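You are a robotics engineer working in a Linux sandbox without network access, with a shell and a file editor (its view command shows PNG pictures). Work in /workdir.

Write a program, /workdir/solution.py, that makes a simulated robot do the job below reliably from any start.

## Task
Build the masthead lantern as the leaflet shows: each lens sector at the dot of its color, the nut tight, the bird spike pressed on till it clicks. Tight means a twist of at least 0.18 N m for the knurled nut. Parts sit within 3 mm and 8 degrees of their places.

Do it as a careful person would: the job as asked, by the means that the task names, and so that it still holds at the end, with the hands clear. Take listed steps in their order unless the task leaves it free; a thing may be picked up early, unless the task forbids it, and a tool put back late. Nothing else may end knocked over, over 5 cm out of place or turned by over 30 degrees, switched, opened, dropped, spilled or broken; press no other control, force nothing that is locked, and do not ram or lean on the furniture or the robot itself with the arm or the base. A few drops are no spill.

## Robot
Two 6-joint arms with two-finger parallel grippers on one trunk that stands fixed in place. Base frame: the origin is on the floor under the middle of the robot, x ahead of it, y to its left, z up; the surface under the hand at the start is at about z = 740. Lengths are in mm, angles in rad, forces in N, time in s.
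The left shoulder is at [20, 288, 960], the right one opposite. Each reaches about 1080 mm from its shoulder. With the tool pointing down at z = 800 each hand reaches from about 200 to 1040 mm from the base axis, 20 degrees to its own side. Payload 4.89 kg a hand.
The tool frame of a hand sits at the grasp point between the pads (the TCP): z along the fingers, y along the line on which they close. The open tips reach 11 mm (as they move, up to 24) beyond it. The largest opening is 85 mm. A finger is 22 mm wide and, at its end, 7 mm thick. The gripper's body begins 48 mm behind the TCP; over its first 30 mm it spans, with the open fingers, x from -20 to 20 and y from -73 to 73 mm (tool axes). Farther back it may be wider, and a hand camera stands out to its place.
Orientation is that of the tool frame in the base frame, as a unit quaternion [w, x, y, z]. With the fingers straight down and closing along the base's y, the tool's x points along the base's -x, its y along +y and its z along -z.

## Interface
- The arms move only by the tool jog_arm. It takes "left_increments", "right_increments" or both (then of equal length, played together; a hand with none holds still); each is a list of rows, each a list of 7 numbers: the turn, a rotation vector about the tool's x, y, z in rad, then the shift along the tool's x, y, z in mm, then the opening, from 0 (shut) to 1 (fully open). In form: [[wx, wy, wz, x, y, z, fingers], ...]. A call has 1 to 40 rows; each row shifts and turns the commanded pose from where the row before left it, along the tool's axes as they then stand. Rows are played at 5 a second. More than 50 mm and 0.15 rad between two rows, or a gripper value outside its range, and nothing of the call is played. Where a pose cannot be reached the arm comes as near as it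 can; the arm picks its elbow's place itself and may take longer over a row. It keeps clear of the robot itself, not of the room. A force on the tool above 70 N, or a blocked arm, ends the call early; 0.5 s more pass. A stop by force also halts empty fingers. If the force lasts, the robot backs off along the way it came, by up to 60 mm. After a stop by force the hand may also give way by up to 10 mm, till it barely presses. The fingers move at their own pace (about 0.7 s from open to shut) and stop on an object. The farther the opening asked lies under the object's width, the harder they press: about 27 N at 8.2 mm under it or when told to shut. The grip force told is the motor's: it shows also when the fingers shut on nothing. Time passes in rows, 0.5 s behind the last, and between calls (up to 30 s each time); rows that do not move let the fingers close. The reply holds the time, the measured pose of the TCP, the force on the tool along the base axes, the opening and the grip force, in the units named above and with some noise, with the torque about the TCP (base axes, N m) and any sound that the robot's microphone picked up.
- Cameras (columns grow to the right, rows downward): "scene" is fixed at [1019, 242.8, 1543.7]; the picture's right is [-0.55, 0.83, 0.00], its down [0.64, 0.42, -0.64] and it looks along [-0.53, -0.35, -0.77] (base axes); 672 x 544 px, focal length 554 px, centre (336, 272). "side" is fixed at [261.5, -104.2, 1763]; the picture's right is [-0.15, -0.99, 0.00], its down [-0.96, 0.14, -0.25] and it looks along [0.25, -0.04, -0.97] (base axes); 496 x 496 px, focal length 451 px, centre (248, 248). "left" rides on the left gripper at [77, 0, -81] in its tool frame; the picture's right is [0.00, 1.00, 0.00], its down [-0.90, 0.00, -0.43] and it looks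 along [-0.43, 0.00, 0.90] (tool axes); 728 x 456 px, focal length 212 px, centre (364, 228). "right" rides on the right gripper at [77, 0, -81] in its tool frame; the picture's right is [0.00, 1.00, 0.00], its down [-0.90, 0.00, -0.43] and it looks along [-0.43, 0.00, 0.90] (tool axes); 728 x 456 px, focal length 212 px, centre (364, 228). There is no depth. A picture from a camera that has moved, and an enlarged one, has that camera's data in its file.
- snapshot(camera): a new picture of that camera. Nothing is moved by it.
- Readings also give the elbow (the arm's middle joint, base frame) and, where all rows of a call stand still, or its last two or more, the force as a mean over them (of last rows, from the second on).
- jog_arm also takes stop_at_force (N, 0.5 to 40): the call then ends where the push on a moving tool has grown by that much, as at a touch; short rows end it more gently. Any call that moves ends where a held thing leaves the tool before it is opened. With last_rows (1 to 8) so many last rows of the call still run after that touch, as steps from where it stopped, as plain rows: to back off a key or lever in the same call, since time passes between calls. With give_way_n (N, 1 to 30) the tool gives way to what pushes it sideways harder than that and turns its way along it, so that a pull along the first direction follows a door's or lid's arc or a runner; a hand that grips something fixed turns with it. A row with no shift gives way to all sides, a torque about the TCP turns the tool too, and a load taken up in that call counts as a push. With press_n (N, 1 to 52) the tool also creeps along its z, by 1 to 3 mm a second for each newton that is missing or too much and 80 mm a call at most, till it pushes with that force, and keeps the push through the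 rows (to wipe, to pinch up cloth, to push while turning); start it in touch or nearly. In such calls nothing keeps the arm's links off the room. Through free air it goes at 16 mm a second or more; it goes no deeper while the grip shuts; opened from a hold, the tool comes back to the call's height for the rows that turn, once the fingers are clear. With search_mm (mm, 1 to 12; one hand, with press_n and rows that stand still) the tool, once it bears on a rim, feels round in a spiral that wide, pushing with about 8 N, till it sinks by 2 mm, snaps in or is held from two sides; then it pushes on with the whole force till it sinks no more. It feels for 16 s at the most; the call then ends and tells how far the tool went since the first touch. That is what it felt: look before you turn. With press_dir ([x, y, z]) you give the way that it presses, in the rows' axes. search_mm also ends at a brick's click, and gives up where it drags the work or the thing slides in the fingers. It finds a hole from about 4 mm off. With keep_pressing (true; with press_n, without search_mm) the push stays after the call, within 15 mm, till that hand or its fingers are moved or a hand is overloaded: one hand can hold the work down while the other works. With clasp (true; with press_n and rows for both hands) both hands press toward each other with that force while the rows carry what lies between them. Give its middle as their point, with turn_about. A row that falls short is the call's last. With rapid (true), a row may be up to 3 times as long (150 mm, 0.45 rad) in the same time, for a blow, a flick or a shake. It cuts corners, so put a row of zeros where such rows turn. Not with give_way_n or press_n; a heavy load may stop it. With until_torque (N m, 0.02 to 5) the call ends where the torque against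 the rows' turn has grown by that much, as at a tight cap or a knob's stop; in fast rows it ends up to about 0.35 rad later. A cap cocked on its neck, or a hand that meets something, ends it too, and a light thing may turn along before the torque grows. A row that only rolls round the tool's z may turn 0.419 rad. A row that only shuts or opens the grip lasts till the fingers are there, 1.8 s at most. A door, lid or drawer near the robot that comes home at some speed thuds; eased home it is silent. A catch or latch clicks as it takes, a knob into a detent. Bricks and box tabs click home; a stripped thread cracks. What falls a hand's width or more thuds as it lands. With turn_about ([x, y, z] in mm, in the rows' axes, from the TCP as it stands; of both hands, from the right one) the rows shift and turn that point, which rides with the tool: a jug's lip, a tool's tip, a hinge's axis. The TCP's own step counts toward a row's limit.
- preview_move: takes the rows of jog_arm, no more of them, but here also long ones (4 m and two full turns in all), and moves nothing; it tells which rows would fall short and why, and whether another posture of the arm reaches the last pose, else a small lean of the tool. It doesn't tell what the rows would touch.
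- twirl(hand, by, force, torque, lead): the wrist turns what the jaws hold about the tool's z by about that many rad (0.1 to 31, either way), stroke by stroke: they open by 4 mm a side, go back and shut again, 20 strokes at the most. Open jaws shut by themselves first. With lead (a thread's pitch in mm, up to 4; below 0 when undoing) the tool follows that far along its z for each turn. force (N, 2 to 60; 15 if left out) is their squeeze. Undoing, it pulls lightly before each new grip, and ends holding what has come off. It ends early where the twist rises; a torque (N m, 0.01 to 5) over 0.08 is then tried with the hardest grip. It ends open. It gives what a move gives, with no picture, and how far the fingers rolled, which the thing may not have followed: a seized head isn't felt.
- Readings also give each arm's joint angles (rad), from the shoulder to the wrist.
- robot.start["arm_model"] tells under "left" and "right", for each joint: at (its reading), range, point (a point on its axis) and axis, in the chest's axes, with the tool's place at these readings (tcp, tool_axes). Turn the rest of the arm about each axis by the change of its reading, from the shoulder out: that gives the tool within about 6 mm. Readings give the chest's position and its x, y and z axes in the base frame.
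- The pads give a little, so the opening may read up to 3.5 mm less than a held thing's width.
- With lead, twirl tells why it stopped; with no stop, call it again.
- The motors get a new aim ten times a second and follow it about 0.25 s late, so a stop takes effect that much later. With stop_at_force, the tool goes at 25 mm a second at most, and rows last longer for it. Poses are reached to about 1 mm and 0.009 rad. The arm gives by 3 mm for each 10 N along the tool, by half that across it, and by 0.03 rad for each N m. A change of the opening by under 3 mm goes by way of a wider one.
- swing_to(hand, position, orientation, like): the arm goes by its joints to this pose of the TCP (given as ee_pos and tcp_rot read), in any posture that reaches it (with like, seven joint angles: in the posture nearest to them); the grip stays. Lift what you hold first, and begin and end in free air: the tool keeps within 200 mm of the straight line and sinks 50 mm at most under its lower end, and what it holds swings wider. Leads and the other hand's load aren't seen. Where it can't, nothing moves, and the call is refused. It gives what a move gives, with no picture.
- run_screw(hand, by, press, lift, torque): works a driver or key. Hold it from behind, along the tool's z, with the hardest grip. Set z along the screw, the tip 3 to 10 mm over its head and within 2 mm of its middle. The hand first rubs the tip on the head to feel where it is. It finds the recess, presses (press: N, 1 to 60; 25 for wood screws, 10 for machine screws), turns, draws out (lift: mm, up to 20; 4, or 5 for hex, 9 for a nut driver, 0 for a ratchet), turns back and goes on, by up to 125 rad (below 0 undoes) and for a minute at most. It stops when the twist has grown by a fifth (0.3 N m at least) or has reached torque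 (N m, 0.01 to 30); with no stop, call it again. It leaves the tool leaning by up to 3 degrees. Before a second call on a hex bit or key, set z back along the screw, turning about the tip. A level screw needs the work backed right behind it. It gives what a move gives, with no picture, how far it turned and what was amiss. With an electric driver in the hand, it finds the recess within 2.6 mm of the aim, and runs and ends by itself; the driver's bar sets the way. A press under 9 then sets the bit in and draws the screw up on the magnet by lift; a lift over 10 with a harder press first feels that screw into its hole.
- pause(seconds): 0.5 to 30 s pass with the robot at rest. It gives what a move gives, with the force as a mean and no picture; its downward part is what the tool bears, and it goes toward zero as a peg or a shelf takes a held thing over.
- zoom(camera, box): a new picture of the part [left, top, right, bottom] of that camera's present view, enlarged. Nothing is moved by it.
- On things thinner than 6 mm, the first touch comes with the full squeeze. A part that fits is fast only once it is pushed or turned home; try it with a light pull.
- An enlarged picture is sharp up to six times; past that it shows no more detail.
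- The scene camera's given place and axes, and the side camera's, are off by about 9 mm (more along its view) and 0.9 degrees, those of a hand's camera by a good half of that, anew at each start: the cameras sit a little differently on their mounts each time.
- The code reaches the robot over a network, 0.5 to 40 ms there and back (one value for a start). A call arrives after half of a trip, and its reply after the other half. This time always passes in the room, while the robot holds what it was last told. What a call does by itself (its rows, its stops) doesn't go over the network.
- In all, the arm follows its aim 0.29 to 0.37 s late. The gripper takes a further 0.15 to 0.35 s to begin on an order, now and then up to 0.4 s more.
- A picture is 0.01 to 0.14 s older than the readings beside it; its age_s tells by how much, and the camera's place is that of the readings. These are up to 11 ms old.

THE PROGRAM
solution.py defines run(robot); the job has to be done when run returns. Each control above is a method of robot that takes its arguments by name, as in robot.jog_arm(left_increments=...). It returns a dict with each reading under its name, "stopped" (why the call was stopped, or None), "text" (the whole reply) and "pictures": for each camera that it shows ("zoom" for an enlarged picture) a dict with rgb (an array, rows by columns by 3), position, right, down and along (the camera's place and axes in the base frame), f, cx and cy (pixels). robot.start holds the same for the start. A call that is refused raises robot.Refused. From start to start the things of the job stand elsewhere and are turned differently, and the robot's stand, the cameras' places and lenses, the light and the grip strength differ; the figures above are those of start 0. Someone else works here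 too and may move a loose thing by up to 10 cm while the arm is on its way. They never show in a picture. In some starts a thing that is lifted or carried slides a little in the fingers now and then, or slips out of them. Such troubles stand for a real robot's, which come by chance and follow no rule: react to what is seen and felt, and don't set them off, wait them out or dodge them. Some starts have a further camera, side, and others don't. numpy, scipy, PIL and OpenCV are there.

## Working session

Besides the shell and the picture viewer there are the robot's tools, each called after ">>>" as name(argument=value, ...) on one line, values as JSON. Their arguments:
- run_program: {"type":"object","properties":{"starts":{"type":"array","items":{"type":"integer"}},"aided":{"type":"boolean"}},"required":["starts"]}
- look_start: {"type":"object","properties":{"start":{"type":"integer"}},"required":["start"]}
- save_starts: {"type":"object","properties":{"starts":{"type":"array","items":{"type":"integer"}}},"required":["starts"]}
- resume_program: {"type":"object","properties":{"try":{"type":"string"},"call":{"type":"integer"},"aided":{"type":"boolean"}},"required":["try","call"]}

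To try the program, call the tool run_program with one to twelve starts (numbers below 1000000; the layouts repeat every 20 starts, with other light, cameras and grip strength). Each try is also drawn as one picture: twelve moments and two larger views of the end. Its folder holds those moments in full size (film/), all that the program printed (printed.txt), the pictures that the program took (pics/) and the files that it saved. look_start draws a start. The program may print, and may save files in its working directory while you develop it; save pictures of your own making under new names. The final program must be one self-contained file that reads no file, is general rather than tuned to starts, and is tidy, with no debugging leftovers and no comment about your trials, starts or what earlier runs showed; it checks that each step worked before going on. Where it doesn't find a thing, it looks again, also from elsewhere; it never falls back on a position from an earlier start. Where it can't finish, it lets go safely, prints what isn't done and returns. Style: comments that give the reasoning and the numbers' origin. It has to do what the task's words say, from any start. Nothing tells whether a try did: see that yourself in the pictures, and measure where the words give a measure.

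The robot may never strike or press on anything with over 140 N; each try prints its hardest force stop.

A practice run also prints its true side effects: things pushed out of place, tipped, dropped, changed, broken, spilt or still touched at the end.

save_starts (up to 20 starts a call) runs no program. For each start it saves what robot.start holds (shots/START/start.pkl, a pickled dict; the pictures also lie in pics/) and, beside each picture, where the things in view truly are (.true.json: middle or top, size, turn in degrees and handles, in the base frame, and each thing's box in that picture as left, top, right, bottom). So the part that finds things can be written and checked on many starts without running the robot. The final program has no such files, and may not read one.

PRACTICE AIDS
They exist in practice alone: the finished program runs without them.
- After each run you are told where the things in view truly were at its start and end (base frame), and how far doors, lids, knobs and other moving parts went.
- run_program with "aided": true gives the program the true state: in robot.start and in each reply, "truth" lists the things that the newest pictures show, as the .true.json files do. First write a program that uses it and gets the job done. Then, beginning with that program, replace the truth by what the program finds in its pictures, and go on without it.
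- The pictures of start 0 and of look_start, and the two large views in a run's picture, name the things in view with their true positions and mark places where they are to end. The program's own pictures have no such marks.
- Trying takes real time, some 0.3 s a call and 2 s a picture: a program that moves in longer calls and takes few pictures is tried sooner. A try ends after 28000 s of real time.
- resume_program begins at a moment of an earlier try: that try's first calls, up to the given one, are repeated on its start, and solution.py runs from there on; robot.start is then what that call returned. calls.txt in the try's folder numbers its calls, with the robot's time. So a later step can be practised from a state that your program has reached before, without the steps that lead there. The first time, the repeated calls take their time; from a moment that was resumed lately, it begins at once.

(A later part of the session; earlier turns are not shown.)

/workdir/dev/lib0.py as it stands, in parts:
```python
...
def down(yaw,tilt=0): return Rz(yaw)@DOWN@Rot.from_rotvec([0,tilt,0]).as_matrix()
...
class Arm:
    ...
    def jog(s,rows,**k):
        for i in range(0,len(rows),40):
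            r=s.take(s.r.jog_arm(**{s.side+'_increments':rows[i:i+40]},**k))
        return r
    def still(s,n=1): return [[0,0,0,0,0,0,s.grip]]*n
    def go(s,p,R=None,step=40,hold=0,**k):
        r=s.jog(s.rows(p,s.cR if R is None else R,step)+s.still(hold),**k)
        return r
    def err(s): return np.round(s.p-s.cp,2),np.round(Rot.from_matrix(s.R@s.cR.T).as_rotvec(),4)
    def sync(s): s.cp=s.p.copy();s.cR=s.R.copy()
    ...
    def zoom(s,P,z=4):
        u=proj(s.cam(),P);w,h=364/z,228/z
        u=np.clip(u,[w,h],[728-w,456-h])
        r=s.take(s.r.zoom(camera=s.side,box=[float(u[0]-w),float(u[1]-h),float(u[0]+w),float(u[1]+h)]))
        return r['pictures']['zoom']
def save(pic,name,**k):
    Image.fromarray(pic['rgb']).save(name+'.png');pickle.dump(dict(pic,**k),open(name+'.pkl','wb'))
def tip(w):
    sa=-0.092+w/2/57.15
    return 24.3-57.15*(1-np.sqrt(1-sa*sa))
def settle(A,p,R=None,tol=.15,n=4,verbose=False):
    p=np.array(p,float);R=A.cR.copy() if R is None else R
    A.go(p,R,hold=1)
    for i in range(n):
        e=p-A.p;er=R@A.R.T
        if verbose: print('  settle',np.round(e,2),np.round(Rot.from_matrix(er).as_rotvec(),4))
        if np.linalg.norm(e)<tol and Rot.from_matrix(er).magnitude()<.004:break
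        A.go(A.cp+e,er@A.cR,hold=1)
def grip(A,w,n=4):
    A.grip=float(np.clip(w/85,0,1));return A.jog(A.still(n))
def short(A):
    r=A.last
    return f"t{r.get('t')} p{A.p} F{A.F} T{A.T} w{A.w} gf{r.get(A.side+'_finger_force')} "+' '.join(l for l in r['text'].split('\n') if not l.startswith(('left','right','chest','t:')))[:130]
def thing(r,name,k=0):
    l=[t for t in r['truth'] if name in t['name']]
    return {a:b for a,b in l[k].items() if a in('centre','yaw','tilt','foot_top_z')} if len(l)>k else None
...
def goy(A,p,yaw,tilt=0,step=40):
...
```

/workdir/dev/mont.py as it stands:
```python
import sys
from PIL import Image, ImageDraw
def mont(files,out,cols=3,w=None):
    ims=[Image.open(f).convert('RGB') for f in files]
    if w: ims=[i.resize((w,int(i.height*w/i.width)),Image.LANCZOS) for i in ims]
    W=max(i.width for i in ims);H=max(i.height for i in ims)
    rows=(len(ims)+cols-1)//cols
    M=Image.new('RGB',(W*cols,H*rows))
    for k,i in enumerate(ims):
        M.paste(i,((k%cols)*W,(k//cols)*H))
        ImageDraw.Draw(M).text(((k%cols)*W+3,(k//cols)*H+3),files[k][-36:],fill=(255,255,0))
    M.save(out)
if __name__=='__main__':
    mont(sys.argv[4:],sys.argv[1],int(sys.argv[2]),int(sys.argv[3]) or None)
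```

View /workdir/v/a.png

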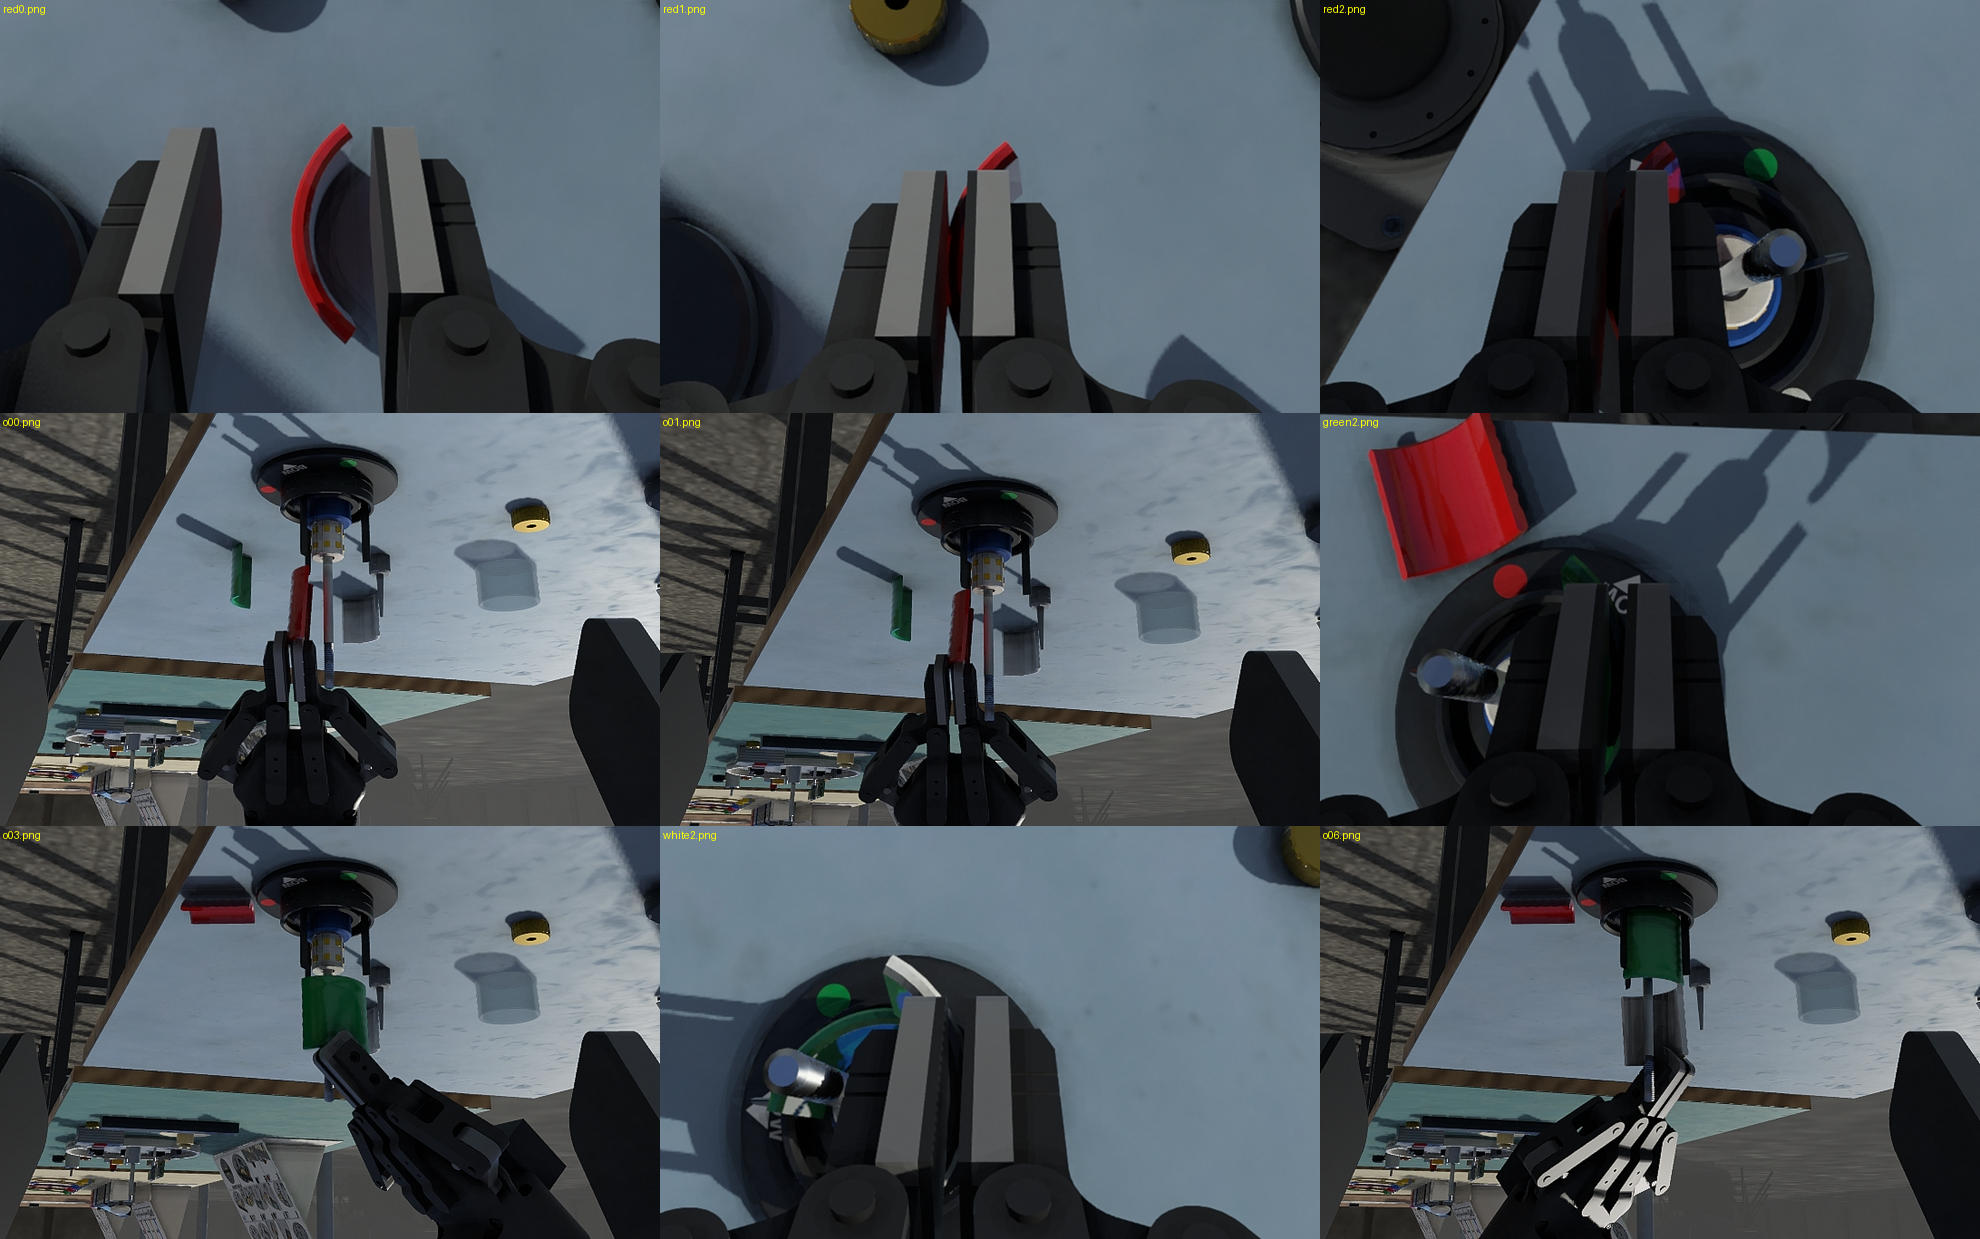

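```bash
cd /workdir; cat > solution.py <<'E'
import sys; sys.path.insert(0,'/workdir/dev')
from lib0 import *
import json
def run(robot):
    S=dict(truth=json.load(open('/workdir/shots/0/pics/000_scene.true.json'))['things'])
    if 'right_ee_pos' not in robot.start: robot.start=robot.pause(seconds=.5)
    A=Arm(robot,'right');L=Arm(robot,'left')
    b=np.array([439.8,-130.8,740])
    n=[0]
    def obs(P,z=5):
        save(L.zoom(P,z),f'o{n[0]:02d}');n[0]+=1
    for name,dot,half,w,rc,sg in [('red',-154.75,6,41,15.2,1),('green',92.75,6,41,15.2,1),('white',-31,8,47,10.9,-1)]:
        # sg=1: camera outside
        t=thing(S,name);c=np.array(t['centre']);a=np.radians(t['yaw'])
        u=lambda a:np.array([np.cos(a),np.sin(a),0])
        ax=c+u(a)*(half-25.6)
        g=ax+u(a)*rc+[0,0,22-6]
        th=-sg*np.radians(15)
        yaw=a+(np.pi if sg>0 else 0)
        R=down(yaw,th)
        off=-R@[0,0,tip(w)]
        A.grip=(w+14)/85
        A.go([A.cp[0],A.cp[1],950]);goy(A,[*(g+off)[:2],950],yaw,th)
        settle(A,g+off+[0,0,25],n=1);save(A.zoom(g,4),name+'0')
        settle(A,g+off,n=1)
        grip(A,0);print(short(A))
        A.go(A.cp+[0,0,30]);save(A.zoom(A.p+R[:,2]*20-[0,0,15],4),name+'1');print(thing(A.last,name))
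        A.go([A.cp[0],A.cp[1],950])
        a=np.radians(dot);yaw=a+(np.pi if sg>0 else 0);R=down(yaw,th)
        off=-R@[0,0,tip(w)]
        tgt=b+u(a)*(rc+.5)+off+[0,0,38]
        goy(A,[tgt[0],tgt[1],950],yaw,th)
        settle(A,tgt+[0,0,64],n=2);save(A.zoom(A.p+R[:,2]*20-[0,0,25],4),name+'2');print(thing(A.last,name));obs(b+[0,0,80])
        A.go(A.cp-[0,0,36],stop_at_force=5,hold=2);print(short(A))
        A.go(A.cp-[0,0,12],stop_at_force=4,hold=2);print(short(A), 'bottom',A.p[2]-tgt[2]);obs(b+[0,0,50])
        save(A.zoom(A.p+R[:,2]*20-[0,0,25],4),name+'3');print(thing(A.last,name))
        grip(A,A.w+8);print(short(A))
        A.go(A.cp-R[:,2]*25);A.go(A.cp+[0,0,80]);r=robot.snapshot(camera='right');print(thing(r,name),thing(r,'base'))
E
```

```text
(no output)
```

>>> resume_program(try="runs/005_start0", call=69, aided=true)

```text
start 0: the program ran to its end; ended at 165 s after 75 calls; force stops 0; side effects: none; picture: runs/008_start0/film.png
truly, at the start (base frame, mm): lantern base middle [440.0, -131.0, 807.0], turned -121.0 degrees; red lens sector middle [575.0, -56.0, 762.0], turned 0.0 degrees; green lens sector middle [428.0, -286.0, 762.0], turned -151.0 degrees; white lens sector middle [579.0, -371.0, 762.0], turned -25.0 degrees; driver module middle [708.0, 95.0, 751.0], turned 16.0 degrees; lamp core middle [453.0, 218.0, 751.0], turned 71.0 degrees; lamp core middle [442.0, -4.0, 751.0], turned -146.0 degrees; middle deck middle [533.0, 281.0, 749.0], turned -105.0 degrees; anchor light lens middle [656.0, -245.0, 756.0], turned 105.0 degrees; lantern hood middle [659.0, -43.0, 747.0], turned 102.0 degrees; knurled nut middle [598.0, -131.0, 746.0], turned -155.0 degrees; bird spike middle [540.0, -258.0, 766.0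], turned 109.0 degrees
truly, at the end (base frame, mm): lantern base middle [440.0, -131.0, 807.0], turned -121.0 degrees; red lens sector middle [423.0, -139.0, 778.0], turned -156.0 degrees; green lens sector middle [440.0, -111.0, 778.0], turned 94.0 degrees; white lens sector middle [456.0, -140.0, 778.0], turned -32.0 degrees; driver module middle [441.0, -131.0, 761.0], turned 15.0 degrees; lamp core middle [453.0, 218.0, 751.0], turned 71.0 degrees; lamp core middle [440.0, -131.0, 783.0], turned -155.0 degrees; middle deck middle [533.0, 281.0, 749.0], turned -105.0 degrees; anchor light lens middle [656.0, -245.0, 756.0], turned 105.0 degrees; lantern hood middle [659.0, -43.0, 747.0], turned 102.0 degrees; knurled nut middle [598.0, -131.0, 746.0], turned -155.0 degrees; bird spike middle [540.0, -258.0, 766.0], turned 109.0 degrees
 -0.6] T[0.01 0.   0.01] w41.1 gf26.5 
t106.4 p[ 420.8 -140.7  820.2] F[ 0.  -0.8  0.1] T[-0.02 -0.01 -0.02] w41.1 gf26.4 stopped in row 2 (right hand): the force on the tool changed by as much as was asked; the commanded pose now lies on the row's lin bottom 20.72754394642959
{'centre': [422.0, -140.0, 782.0], 'yaw': -155.0, 'tilt': 1, 'foot_top_z': [760.0, 804.0]}
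t108.7 p[ 420.9 -140.6  820.3] F[-0.3  0.1  0.3] T[ 0.01  0.01 -0.02] w48.7 gf0.0 
{'centre': [423.0, -139.0, 778.0], 'yaw': -156.0, 'tilt': 0, 'foot_top_z': [756.0, 800.0]} {'centre': [440.0, -131.0, 807.0], 'yaw': -121.0, 'tilt': 0, 'foot_top_z': [740.0, 874.0]}
t120.2 p[ 427.8 -287.2  799.4] F[0.8 0.4 0.2] T[-0.01 -0.01 -0.03] w41.2 gf26.8 
{'centre': [428.0, -288.0, 791.0], 'yaw': -151.0, 'tilt': 0, 'foot_top_z': [769.0, 813.0]}
{'centre': [439.0, -110.0, 825.0], 'yaw': 92.0, 'tilt': 1, 'foot_top_z': [803.0, 847.0]}
t132.8 p[ 438.9 -108.7  826.7] F[-0.7  0.  -0.1] T[-0.01 -0.04  0.02] w41.2 gf26.5 
t134.0 p[ 439.3 -108.4  820.1] F[ 0.1  0.1 -0.1] T[0.02 0.01 0.04] w41.2 gf27.0 stopped in row 2 (right hand): the force on the tool changed by as much as was asked; the commanded pose now lies on the row's lin bottom 20.62754394642957
{'centre': [440.0, -109.0, 783.0], 'yaw': 92.0, 'tilt': 1, 'foot_top_z': [761.0, 805.0]}
t136.4 p[ 439.3 -108.5  820.2] F[0.  1.1 0.5] T[0.03 0.03 0.02] w50.1 gf0.1 
{'centre': [439.0, -111.0, 778.0], 'yaw': 93.0, 'tilt': 0, 'foot_top_z': [756.0, 800.0]} {'centre': [440.0, -131.0, 807.0], 'yaw': -121.0, 'tilt': 0, 'foot_top_z': [740.0, 874.0]}
t148.9 p[ 577.7 -369.9  798.8] F[-0.6  0.3  0.1] T[0.03 0.02 0.02] w46.7 gf27.5 
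{'centre': [580.0, -370.0, 791.0], 'yaw': -25.0, 'tilt': 0, 'foot_top_z': [769.0, 813.0]}
{'centre': [455.0, -141.0, 826.0], 'yaw': -31.0, 'tilt': 1, 'foot_top_z': [804.0, 848.0]}
t159.8 p[ 452.9 -139.6  827.2] F[ 0.2 -0.8 -0.5] T[ 0.   -0.04 -0.02] w46.7 gf26.5 
t161.1 p[ 452.9 -140.4  819.9] F[ 0.6 -0.2  1. ] T[ 0.05 -0.02  0.04] w46.7 gf26.8 stopped in row 2 (right hand): the force on the tool changed by as much as was asked; the commanded pose now lies on the row's lin bottom 21.315772517634628
{'centre': [455.0, -141.0, 783.0], 'yaw': -31.0, 'tilt': 0, 'foot_top_z': [761.0, 806.0]}
t163.3 p[ 452.9 -140.3  819.9] F[ 0.1 -0.1  0.3] T[ 0.01  0.   -0.03] w55.4 gf0.1 
{'centre': [456.0, -140.0, 778.0], 'yaw': -32.0, 'tilt': 0, 'foot_top_z': [756.0, 800.0]} {'centre': [440.0, -131.0, 807.0], 'yaw': -121.0, 'tilt': 0, 'foot_top_z': [740.0, 874.0]}
```

```bash
cd /workdir/runs/008_start0; python3 ../../dev/mont.py ../../v/a.png 3 660 red0.png red1.png red2.png red3.png o01.png o03.png white1.png white2.png white3.png
```

```text
(no output)
```

View /workdir/v/a.png

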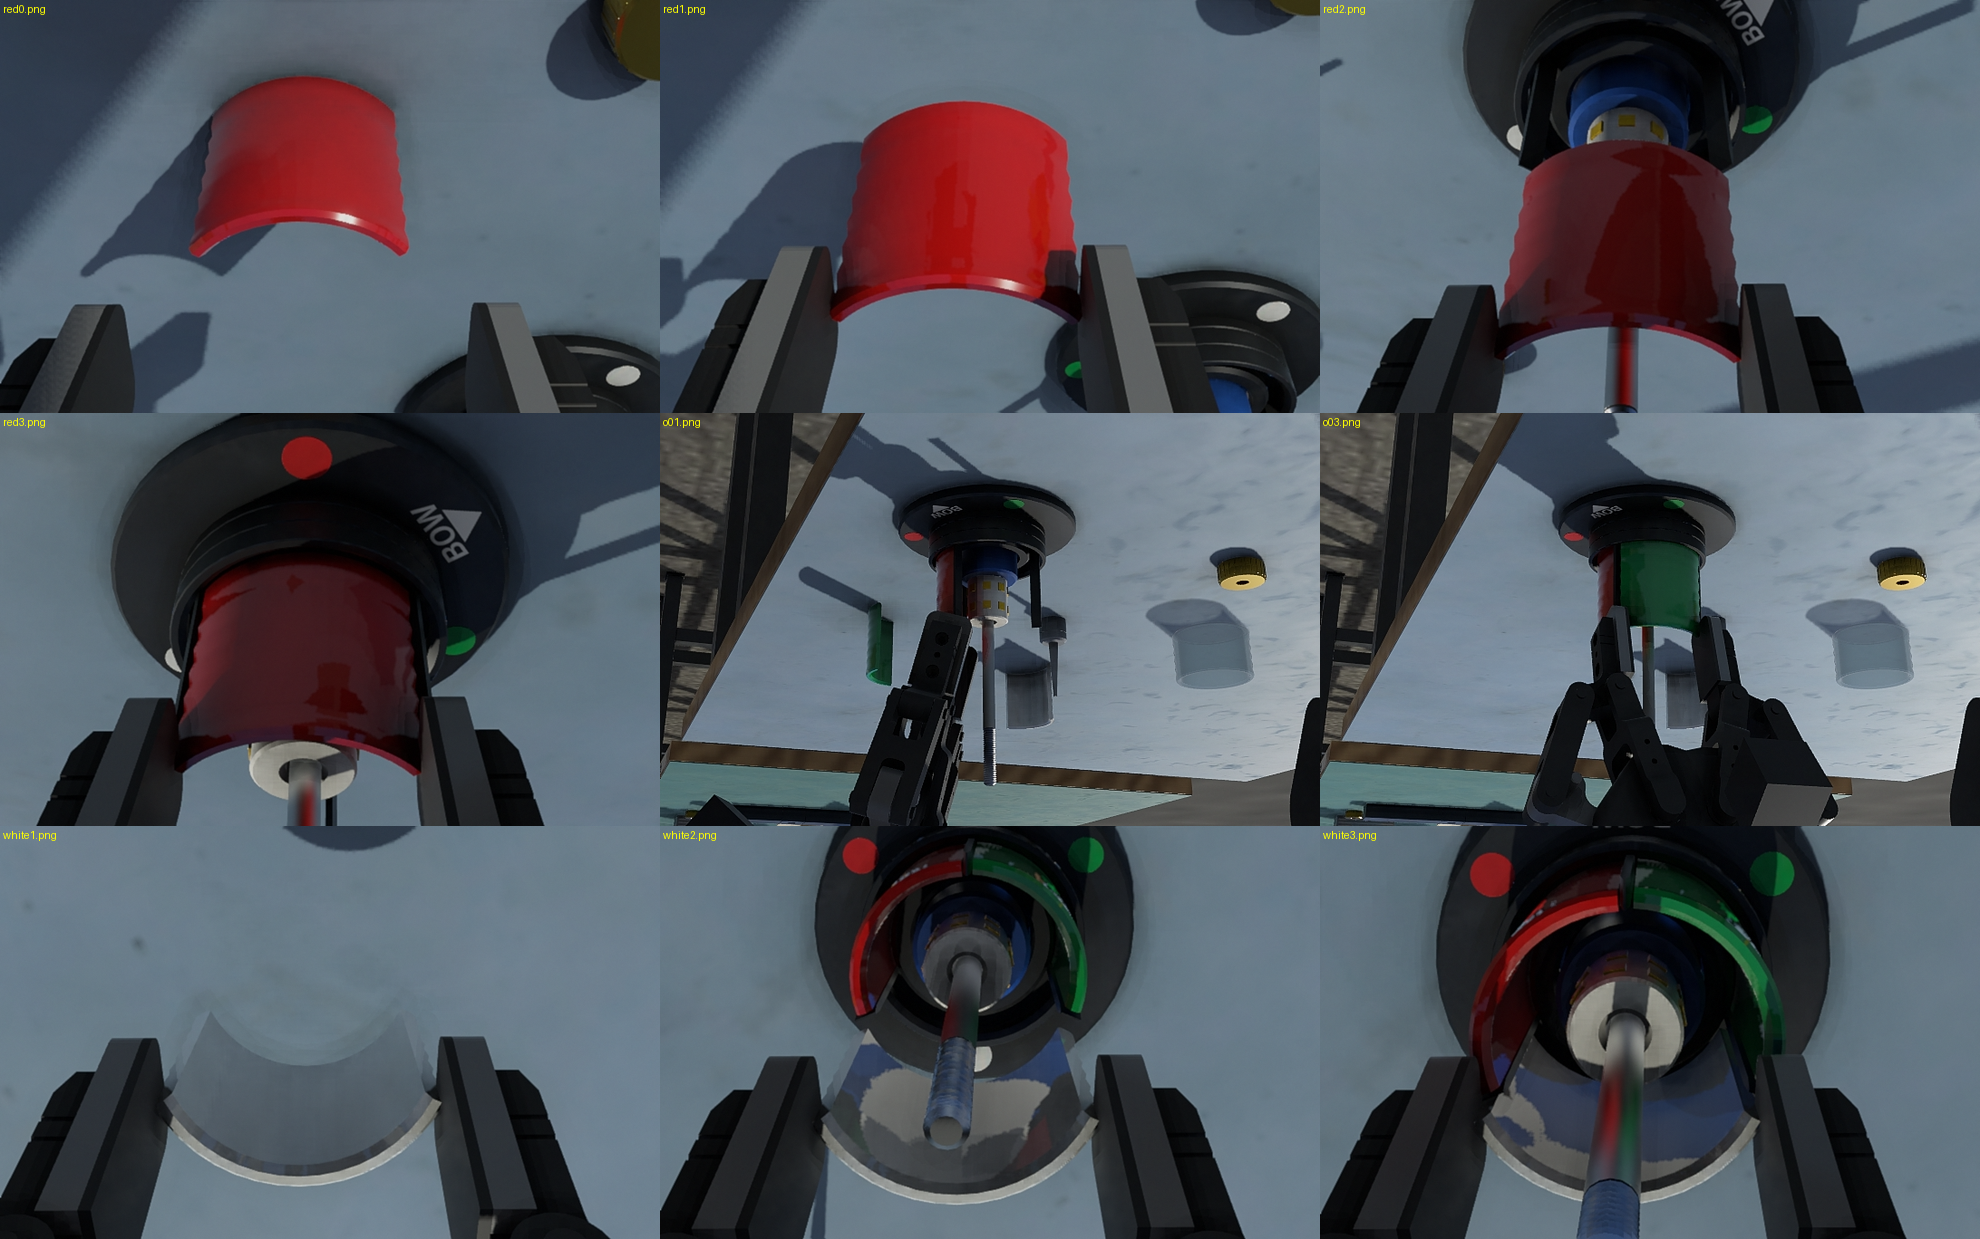

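```bash
cd /workdir; tail -2 runs/008_start0/calls.txt; cat > solution.py <<'E'
import sys; sys.path.insert(0,'/workdir/dev')
from lib0 import *
import json
def run(robot):
    S=dict(truth=json.load(open('/workdir/shots/0/pics/000_scene.true.json'))['things'])
    if 'right_ee_pos' not in robot.start: robot.start=robot.pause(seconds=.5)
    A=Arm(robot,'right');L=Arm(robot,'left')
    b=np.array([439.8,-130.8,740])
    n=[0]
    def obs(P,z=6):
        save(L.zoom(P,z),f'o{n[0]:02d}');n[0]+=1
    for name,k,dia,tz in [('deck',0,58,3),('lamp',0,20,10),('anchor',0,52,18),('hood',0,58,3),('nut',0,26,2)]:
        t=thing(S,name,k);c=np.array(t['centre'])
        if name in('deck','lamp'): L.go([250,380,1000],down(-1.2,-.3))
        A.grip=(dia+16)/85
        A.go([A.cp[0],A.cp[1],950]);goy(A,[c[0],c[1],950],0);zb=tz+tip(dia)
        settle(A,[c[0],c[1],740+zb+40],n=1)
        settle(A,[c[0],c[1],740+zb],n=1)
        grip(A,0);print(name,short(A))
        A.go([c[0],c[1],940]);A.go([b[0],b[1],940])
        if name in('deck','lamp'): L.go([350,60,830],down(-1.2,-.9))
        settle(A,b+[0,0,134+zb+25],n=1);obs(b+[0,0,160]);
        settle(A,b+[0,0,134+zb+5],n=2);save(A.zoom(A.p-[0,0,20],3),name+'1');print(thing(A.last,name,k))
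        if name=='nut':
            A.go(A.cp-[0,0,12],stop_at_force=4,hold=2);print(short(A),A.p[2]-740-zb);obs(b+[0,0,120]);break
        for i in range(3):
            A.go([A.cp[0],A.cp[1],max(740+90,740+zb+40)],stop_at_force=5,hold=2);print(short(A)[:100],A.p[2]-740-zb)
        grip(A,dia+10);obs(b+[0,0,90])
        A.go(A.cp+[0,0,100]);r=robot.snapshot(camera='right');print(thing(r,name,k),thing(r,'base'))
E
```

```text
143 165.2 s jog_arm
144 165.2 s snapshot
```

>>> resume_program(try="runs/008_start0", call=144, aided=true)

```text
start 0: the program ran to its end; ended at 310 s after 114 calls; force stops 0; side effects: lantern nut is still touched; picture: runs/009_start0/film.png
truly, at the start (base frame, mm): lantern base middle [440.0, -131.0, 807.0], turned -121.0 degrees; red lens sector middle [575.0, -56.0, 762.0], turned 0.0 degrees; green lens sector middle [428.0, -286.0, 762.0], turned -151.0 degrees; white lens sector middle [579.0, -371.0, 762.0], turned -25.0 degrees; driver module middle [708.0, 95.0, 751.0], turned 16.0 degrees; lamp core middle [453.0, 218.0, 751.0], turned 71.0 degrees; lamp core middle [442.0, -4.0, 751.0], turned -146.0 degrees; middle deck middle [533.0, 281.0, 749.0], turned -105.0 degrees; anchor light lens middle [656.0, -245.0, 756.0], turned 105.0 degrees; lantern hood middle [659.0, -43.0, 747.0], turned 102.0 degrees; knurled nut middle [598.0, -131.0, 746.0], turned -155.0 degrees; bird spike middle [540.0, -258.0, 766.0], turned 109.0 degrees
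truly, at the end (base frame, mm): lantern base middle [430.0, -137.0, 807.0], turned -127.0 degrees; red lens sector middle [405.0, -146.0, 778.0], turned -162.0 degrees; green lens sector middle [433.0, -125.0, 780.0], turned 54.0 degrees; white lens sector middle [444.0, -147.0, 778.0], turned -37.0 degrees; driver module middle [430.0, -137.0, 761.0], turned 10.0 degrees; lamp core middle [492.0, 309.0, 751.0], turned 69.0 degrees; lamp core middle [429.0, -137.0, 783.0], turned -164.0 degrees; middle deck middle [610.0, -65.0, 749.0], turned -35.0 degrees; anchor light lens middle [441.0, -133.0, 813.0], turned 122.0 degrees; lantern hood middle [453.0, -128.0, 836.0], turned 110.0 degrees; knurled nut middle [441.0, -130.0, 880.0], turned -155.0 degrees; bird spike middle [540.0, -258.0, 766.0], turned 109.0 degrees
 {'centre': [430.0, -137.0, 807.0], 'yaw': -127.0, 'tilt': 0, 'foot_top_z': [740.0, 874.0]}
lamp t212.0 p[452.  218.  774.3] F[-0.1  0.4 -0.2] T[ 0.03 -0.02 -0.01] w0.1 gf20.1 
{'centre': [492.0, 309.0, 751.0], 'yaw': 69.0, 'tilt': 0, 'foot_top_z': [740.0, 762.0]}
t226.7 p[ 438.6 -132.   897.8] F[ 0.  -0.1  0.5] T[ 0.04 -0.01  0.02] w0.1 gf19.6 stopped in row 2 ( 123.69708928281185
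t227.9 p[ 438.6 -132.   897.8] F[0.  0.2 0.2] T[0.   0.   0.03] w0.1 gf20.7  123.69708928281185
t229.1 p[ 438.6 -132.   897.8] F[-0.6 -0.1  0.6] T[0.   0.   0.01] w0.1 gf19.6  123.69708928281185
{'centre': [492.0, 309.0, 751.0], 'yaw': 69.0, 'tilt': 0, 'foot_top_z': [740.0, 762.0]} {'centre': [430.0, -137.0, 807.0], 'yaw': -127.0, 'tilt': 0, 'foot_top_z': [740.0, 874.0]}
anchor t242.8 p[ 655.2 -245.   778.4] F[-0.3 -0.6  0. ] T[-0.02  0.   -0.02] w51.3 gf26.9 
{'centre': [440.0, -131.0, 895.0], 'yaw': 105.0, 'tilt': 1, 'foot_top_z': [878.0, 912.0]}
t254.5 p[ 438.9 -130.3  897.7] F[-0.5 -0.6  0.1] T[ 0.03 -0.01 -0.02] w51.3 gf27.0  119.29698469419787
t255.7 p[ 438.9 -130.3  897.7] F[-0.6  0.3  0.4] T[-0.01  0.01  0.  ] w51.3 gf26.6  119.29698469419787
t256.9 p[ 438.9 -130.3  897.7] F[-1.  -0.6 -0.7] T[ 0.02 -0.03  0.05] w51.3 gf26.3  119.29698469419787
{'centre': [434.0, -137.0, 816.0], 'yaw': 123.0, 'tilt': 3, 'foot_top_z': [798.0, 834.0]} {'centre': [430.0, -137.0, 807.0], 'yaw': -127.0, 'tilt': 0, 'foot_top_z': [740.0, 874.0]}
hood t270.5 p[661.  -44.  760.7] F[0.6 0.4 0.2] T[ 0.05 -0.05  0.03] w55.9 gf26.4 
{'centre': [444.0, -130.0, 887.0], 'yaw': 106.0, 'tilt': 1, 'foot_top_z': [879.0, 895.0]}
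t281.6 p[ 440.2 -130.1  897.2] F[-0.6 -0.2 -0.1] T[ 0.   -0.01 -0.02] w55.9 gf26.4  135.06509412185113
t282.8 p[ 440.2 -130.1  897.2] F[-0.8  0.4 -0.4] T[-0.03  0.01 -0.02] w55.9 gf26.8  135.06509412185113
t284.0 p[ 440.2 -130.1  897.2] F[-0.3  0.9 -0.7] T[ 0.   -0.04 -0.04] w55.9 gf26.8  135.06509412185113
{'centre': [453.0, -128.0, 836.0], 'yaw': 110.0, 'tilt': 42, 'foot_top_z': [811.0, 862.0]} {'centre': [430.0, -137.0, 807.0], 'yaw': -127.0, 'tilt': 0, 'foot_top_z': [740.0, 874.0]}
nut t299.1 p[ 597.5 -132.6  767.7] F[0.8 0.1 1.5] T[0.01 0.01 0.03] w25.8 gf27.0 
{'centre': [441.0, -130.0, 883.0], 'yaw': -155.0, 'tilt': 1, 'foot_top_z': [877.0, 888.0]}
t309.6 p[ 440.8 -129.7  901.2] F[-0.2 -0.1 -0.4] T[-0.02  0.04  0.02] w25.8 gf27.3 stopped in row 1 (right hand): the force on the tool changed by as much as was asked; the commanded pose now lies on the row's lin 135.42685244389892
```

```bash
cd /workdir/runs/009_start0; head -7 printed.txt | cut -c1-200; python3 ../../dev/mont.py ../../v/a.png 3 660 o00.png deck1.png o01.png o06.png hood1.png o08.png
```

```text
deck t179.1 p[533.  280.8 761.6] F[ 0.1 -0.4 -0.8] T[0.06 0.   0.02] w55.8 gf26.7 
{'centre': [439.0, -130.0, 889.0], 'yaw': -105.0, 'tilt': 1, 'foot_top_z': [879.0, 899.0]}
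t193.0 p[ 440.4 -130.4  895.6] F[ 1.3 -1.  -0.5] T[0.01 0.04 0.  ] w55.8 gf26.6 stopped in row 1 (ri 133.4650941218511
t194.2 p[ 440.3 -130.4  895.6] F[ 0.1 -0.7  0.7] T[ 0.01 -0.04 -0.02] w55.8 gf26.6  133.4650941218511
t195.3 p[ 440.3 -130.4  895.6] F[ 0.1 -0.3 -0.1] T[ 0.01  0.   -0.03] w55.8 gf26.9  133.4650941218511
{'centre': [611.0, -64.0, 749.0], 'yaw': -34.0, 'tilt': 0, 'foot_top_z': [740.0, 759.0]} {'centre': [430.0, -137.0, 807.0], 'yaw': -127.0, 'tilt': 0, 'foot_top_z': [740.0, 874.0]}
lamp t212.0 p[452.  218.  774.3] F[-0.1  0.4 -0.2] T[ 0.03 -0.02 -0.01] w0.1 gf20.1 
```

View /workdir/v/a.png

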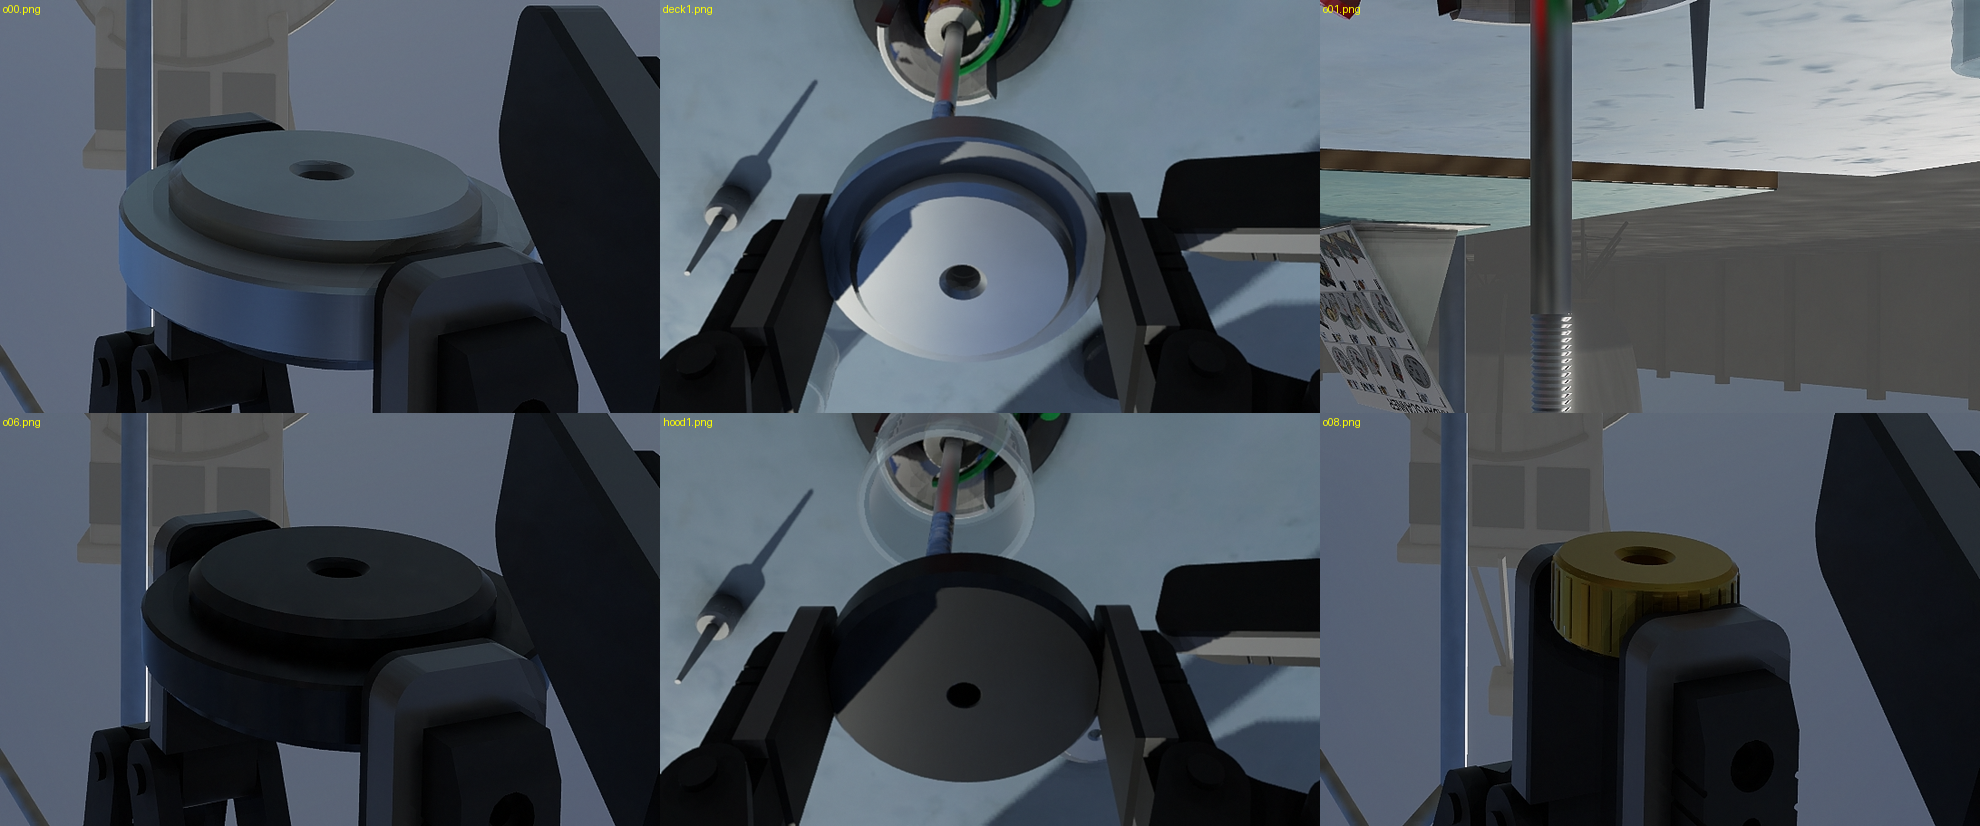

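```bash
cd /workdir; python3 - <<'E'
s=open('dev/lib0.py').read()
s=s.replace("""rows[i:i+40]},**k))
""","""rows[i:i+40]},**k))
        if np.linalg.norm(s.p-s.cp)>4 or r['stopped'] or Rot.from_matrix(s.R@s.cR.T).magnitude()>.03:
            if not r['stopped']: print('SHORT',s.side,s.err(),r['text'][-300:])
            s.sync()
""")
open('dev/lib0.py','w').write(s)
E
cat > solution.py <<'E'
import sys; sys.path.insert(0,'/workdir/dev')
from lib0 import *
import json
def run(robot):
    if 'right_ee_pos' not in robot.start: robot.start=robot.pause(seconds=.5)
    A=Arm(robot,'right');L=Arm(robot,'left')
    b=np.array([439.8,-130.8,740])
    L.go([350,60,950]);goy(L,[450,480,1000],0)
    for name,k,dia,tz in [('deck',0,58,3),('lamp',0,20,10),('anchor',0,52,18),('hood',0,58,3),('nut',0,26,2)]:
        t=thing(robot.snapshot(camera='side'),name,k);c=np.array(t['centre'])
        A.grip=(dia+16)/85
        A.go([A.cp[0],A.cp[1],950]);goy(A,[c[0],c[1],950],0);zb=tz+tip(dia)
        t=thing(A.zoom(c),name,k);print(c,t);c=np.array(t['centre']);A.go([c[0],c[1],950])
        settle(A,[c[0],c[1],740+zb+40],n=1)
        settle(A,[c[0],c[1],740+zb],n=1)
        grip(A,0);print(name,short(A))
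        A.go([c[0],c[1],940]);A.go([b[0],b[1],940])
        settle(A,b+[0,0,134+zb+5],n=2);save(A.zoom(A.p-[0,0,20],3),name+'1');print(thing(A.last,name,k))
        if name=='nut':
            A.go(A.cp-[0,0,12],stop_at_force=4,hold=2);print(short(A),A.p[2]-740-zb);break
        for i in range(3):
            A.go([A.cp[0],A.cp[1],max(740+90,740+zb+40)],stop_at_force=5,hold=2);print(short(A)[:100],A.p[2]-740-zb)
        grip(A,dia+10)
        A.go(A.cp+[0,0,100]);r=robot.snapshot(camera='right');print(thing(r,name,k),thing(r,'base'))
E
```

```text
(no output)
```

>>> resume_program(try="runs/008_start0", call=144, aided=true)

```text
start 0: the program crashed; ended at 174 s after 6 calls; force stops 0; side effects: none; picture: runs/010_start0/film.png
truly, at the start (base frame, mm): lantern base middle [440.0, -131.0, 807.0], turned -121.0 degrees; red lens sector middle [575.0, -56.0, 762.0], turned 0.0 degrees; green lens sector middle [428.0, -286.0, 762.0], turned -151.0 degrees; white lens sector middle [579.0, -371.0, 762.0], turned -25.0 degrees; driver module middle [708.0, 95.0, 751.0], turned 16.0 degrees; lamp core middle [453.0, 218.0, 751.0], turned 71.0 degrees; lamp core middle [442.0, -4.0, 751.0], turned -146.0 degrees; middle deck middle [533.0, 281.0, 749.0], turned -105.0 degrees; anchor light lens middle [656.0, -245.0, 756.0], turned 105.0 degrees; lantern hood middle [659.0, -43.0, 747.0], turned 102.0 degrees; knurled nut middle [598.0, -131.0, 746.0], turned -155.0 degrees; bird spike middle [540.0, -258.0, 766.0], turned 109.0 degrees
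truly, at the end (base frame, mm): lantern base middle [430.0, -137.0, 807.0], turned -127.0 degrees; red lens sector middle [404.0, -146.0, 778.0], turned -162.0 degrees; green lens sector middle [432.0, -124.0, 781.0], turned 57.0 degrees; white lens sector middle [444.0, -147.0, 778.0], turned -36.0 degrees; driver module middle [430.0, -137.0, 761.0], turned 10.0 degrees; lamp core middle [453.0, 218.0, 751.0], turned 71.0 degrees; lamp core middle [429.0, -137.0, 783.0], turned -161.0 degrees; middle deck middle [533.0, 281.0, 749.0], turned -105.0 degrees; anchor light lens middle [656.0, -245.0, 756.0], turned 105.0 degrees; lantern hood middle [659.0, -43.0, 747.0], turned 102.0 degrees; knurled nut middle [598.0, -131.0, 746.0], turned -155.0 degrees; bird spike middle [540.0, -258.0, 766.0], turned 109.0 degrees
Traceback (most recent call last):
  File "solution.py", line 13, in run
    t=thing(A.zoom(c),name,k);print(c,t);c=np.array(t['centre']);A.go([c[0],c[1],950])
  File "/workdir/dev/lib0.py", line 73, in thing
    l=[t for t in r['truth'] if name in t['name']]
                  ~^^^^^^^^^
KeyError: 'truth'
```

View /workdir/runs/010_start0/film.png

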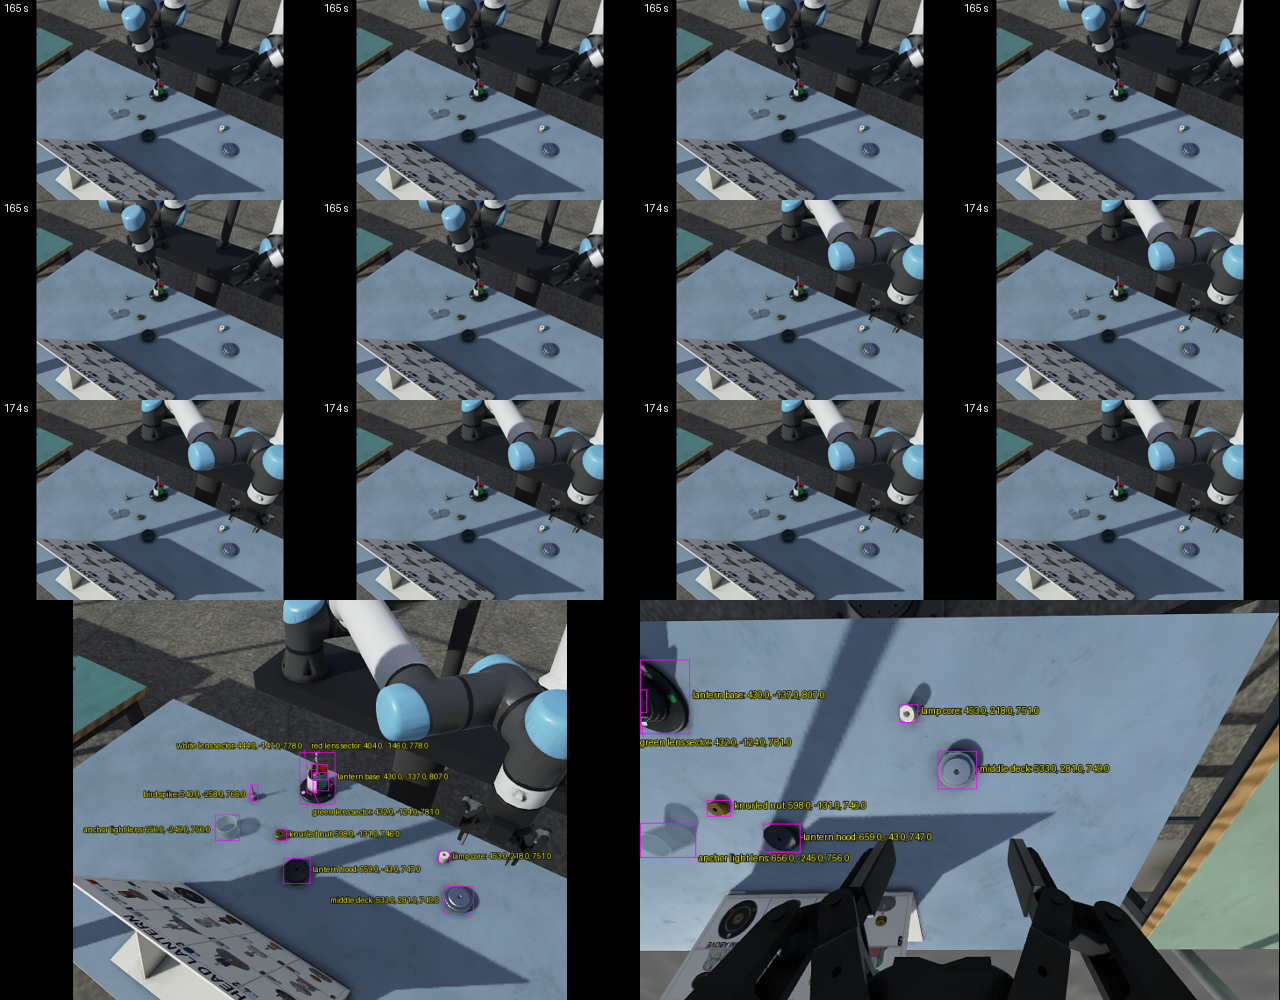

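```bash
cd /workdir; tail -8 runs/010_start0/calls.txt; ls runs/010_start0/film runs/010_start0/pics | tr '\n' ' '
```

```text
143 165.2 s jog_arm
144 165.2 s snapshot
145 166.6 s jog_arm
146 169.4 s jog_arm
147 169.5 s snapshot
148 170.9 s jog_arm
149 173.9 s jog_arm
150 173.9 s zoom
runs/010_start0/film: 00_165s.png 01_165s.png 02_165s.png 03_165s.png 04_165s.png 05_165s.png 06_174s.png 07_174s.png 08_174s.png 09_174s.png 10_174s.png 11_174s.png  runs/010_start0/pics: 171_right.json 171_right.png 174_side.json 174_side.png 177_zoom.json 177_zoom.png 
```

```bash
cd /workdir; ls runs/008_start0/pics | tail -4; cat runs/010_start0/pics/171_right.json; python3 dev/mont.py v/a.png 2 728 runs/010_start0/pics/171_right.png $(ls runs/008_start0/pics/*right.png | tail -1) runs/010_start0/film/00_165s.png runs/010_start0/pics/174_side.png
```

```text
165_zoom.json
165_zoom.png
169_right.json
169_right.png
{"position": [412.2, -112.0, 1026.3], "right": [0.5231, 0.8523, -0.0007], "down": [0.8379, -0.5141, 0.1833], "along": [0.1559, -0.0965, -0.983], "f": 212.0, "cx": 364.0, "cy": 228.0, "age_s": 0.035}
```

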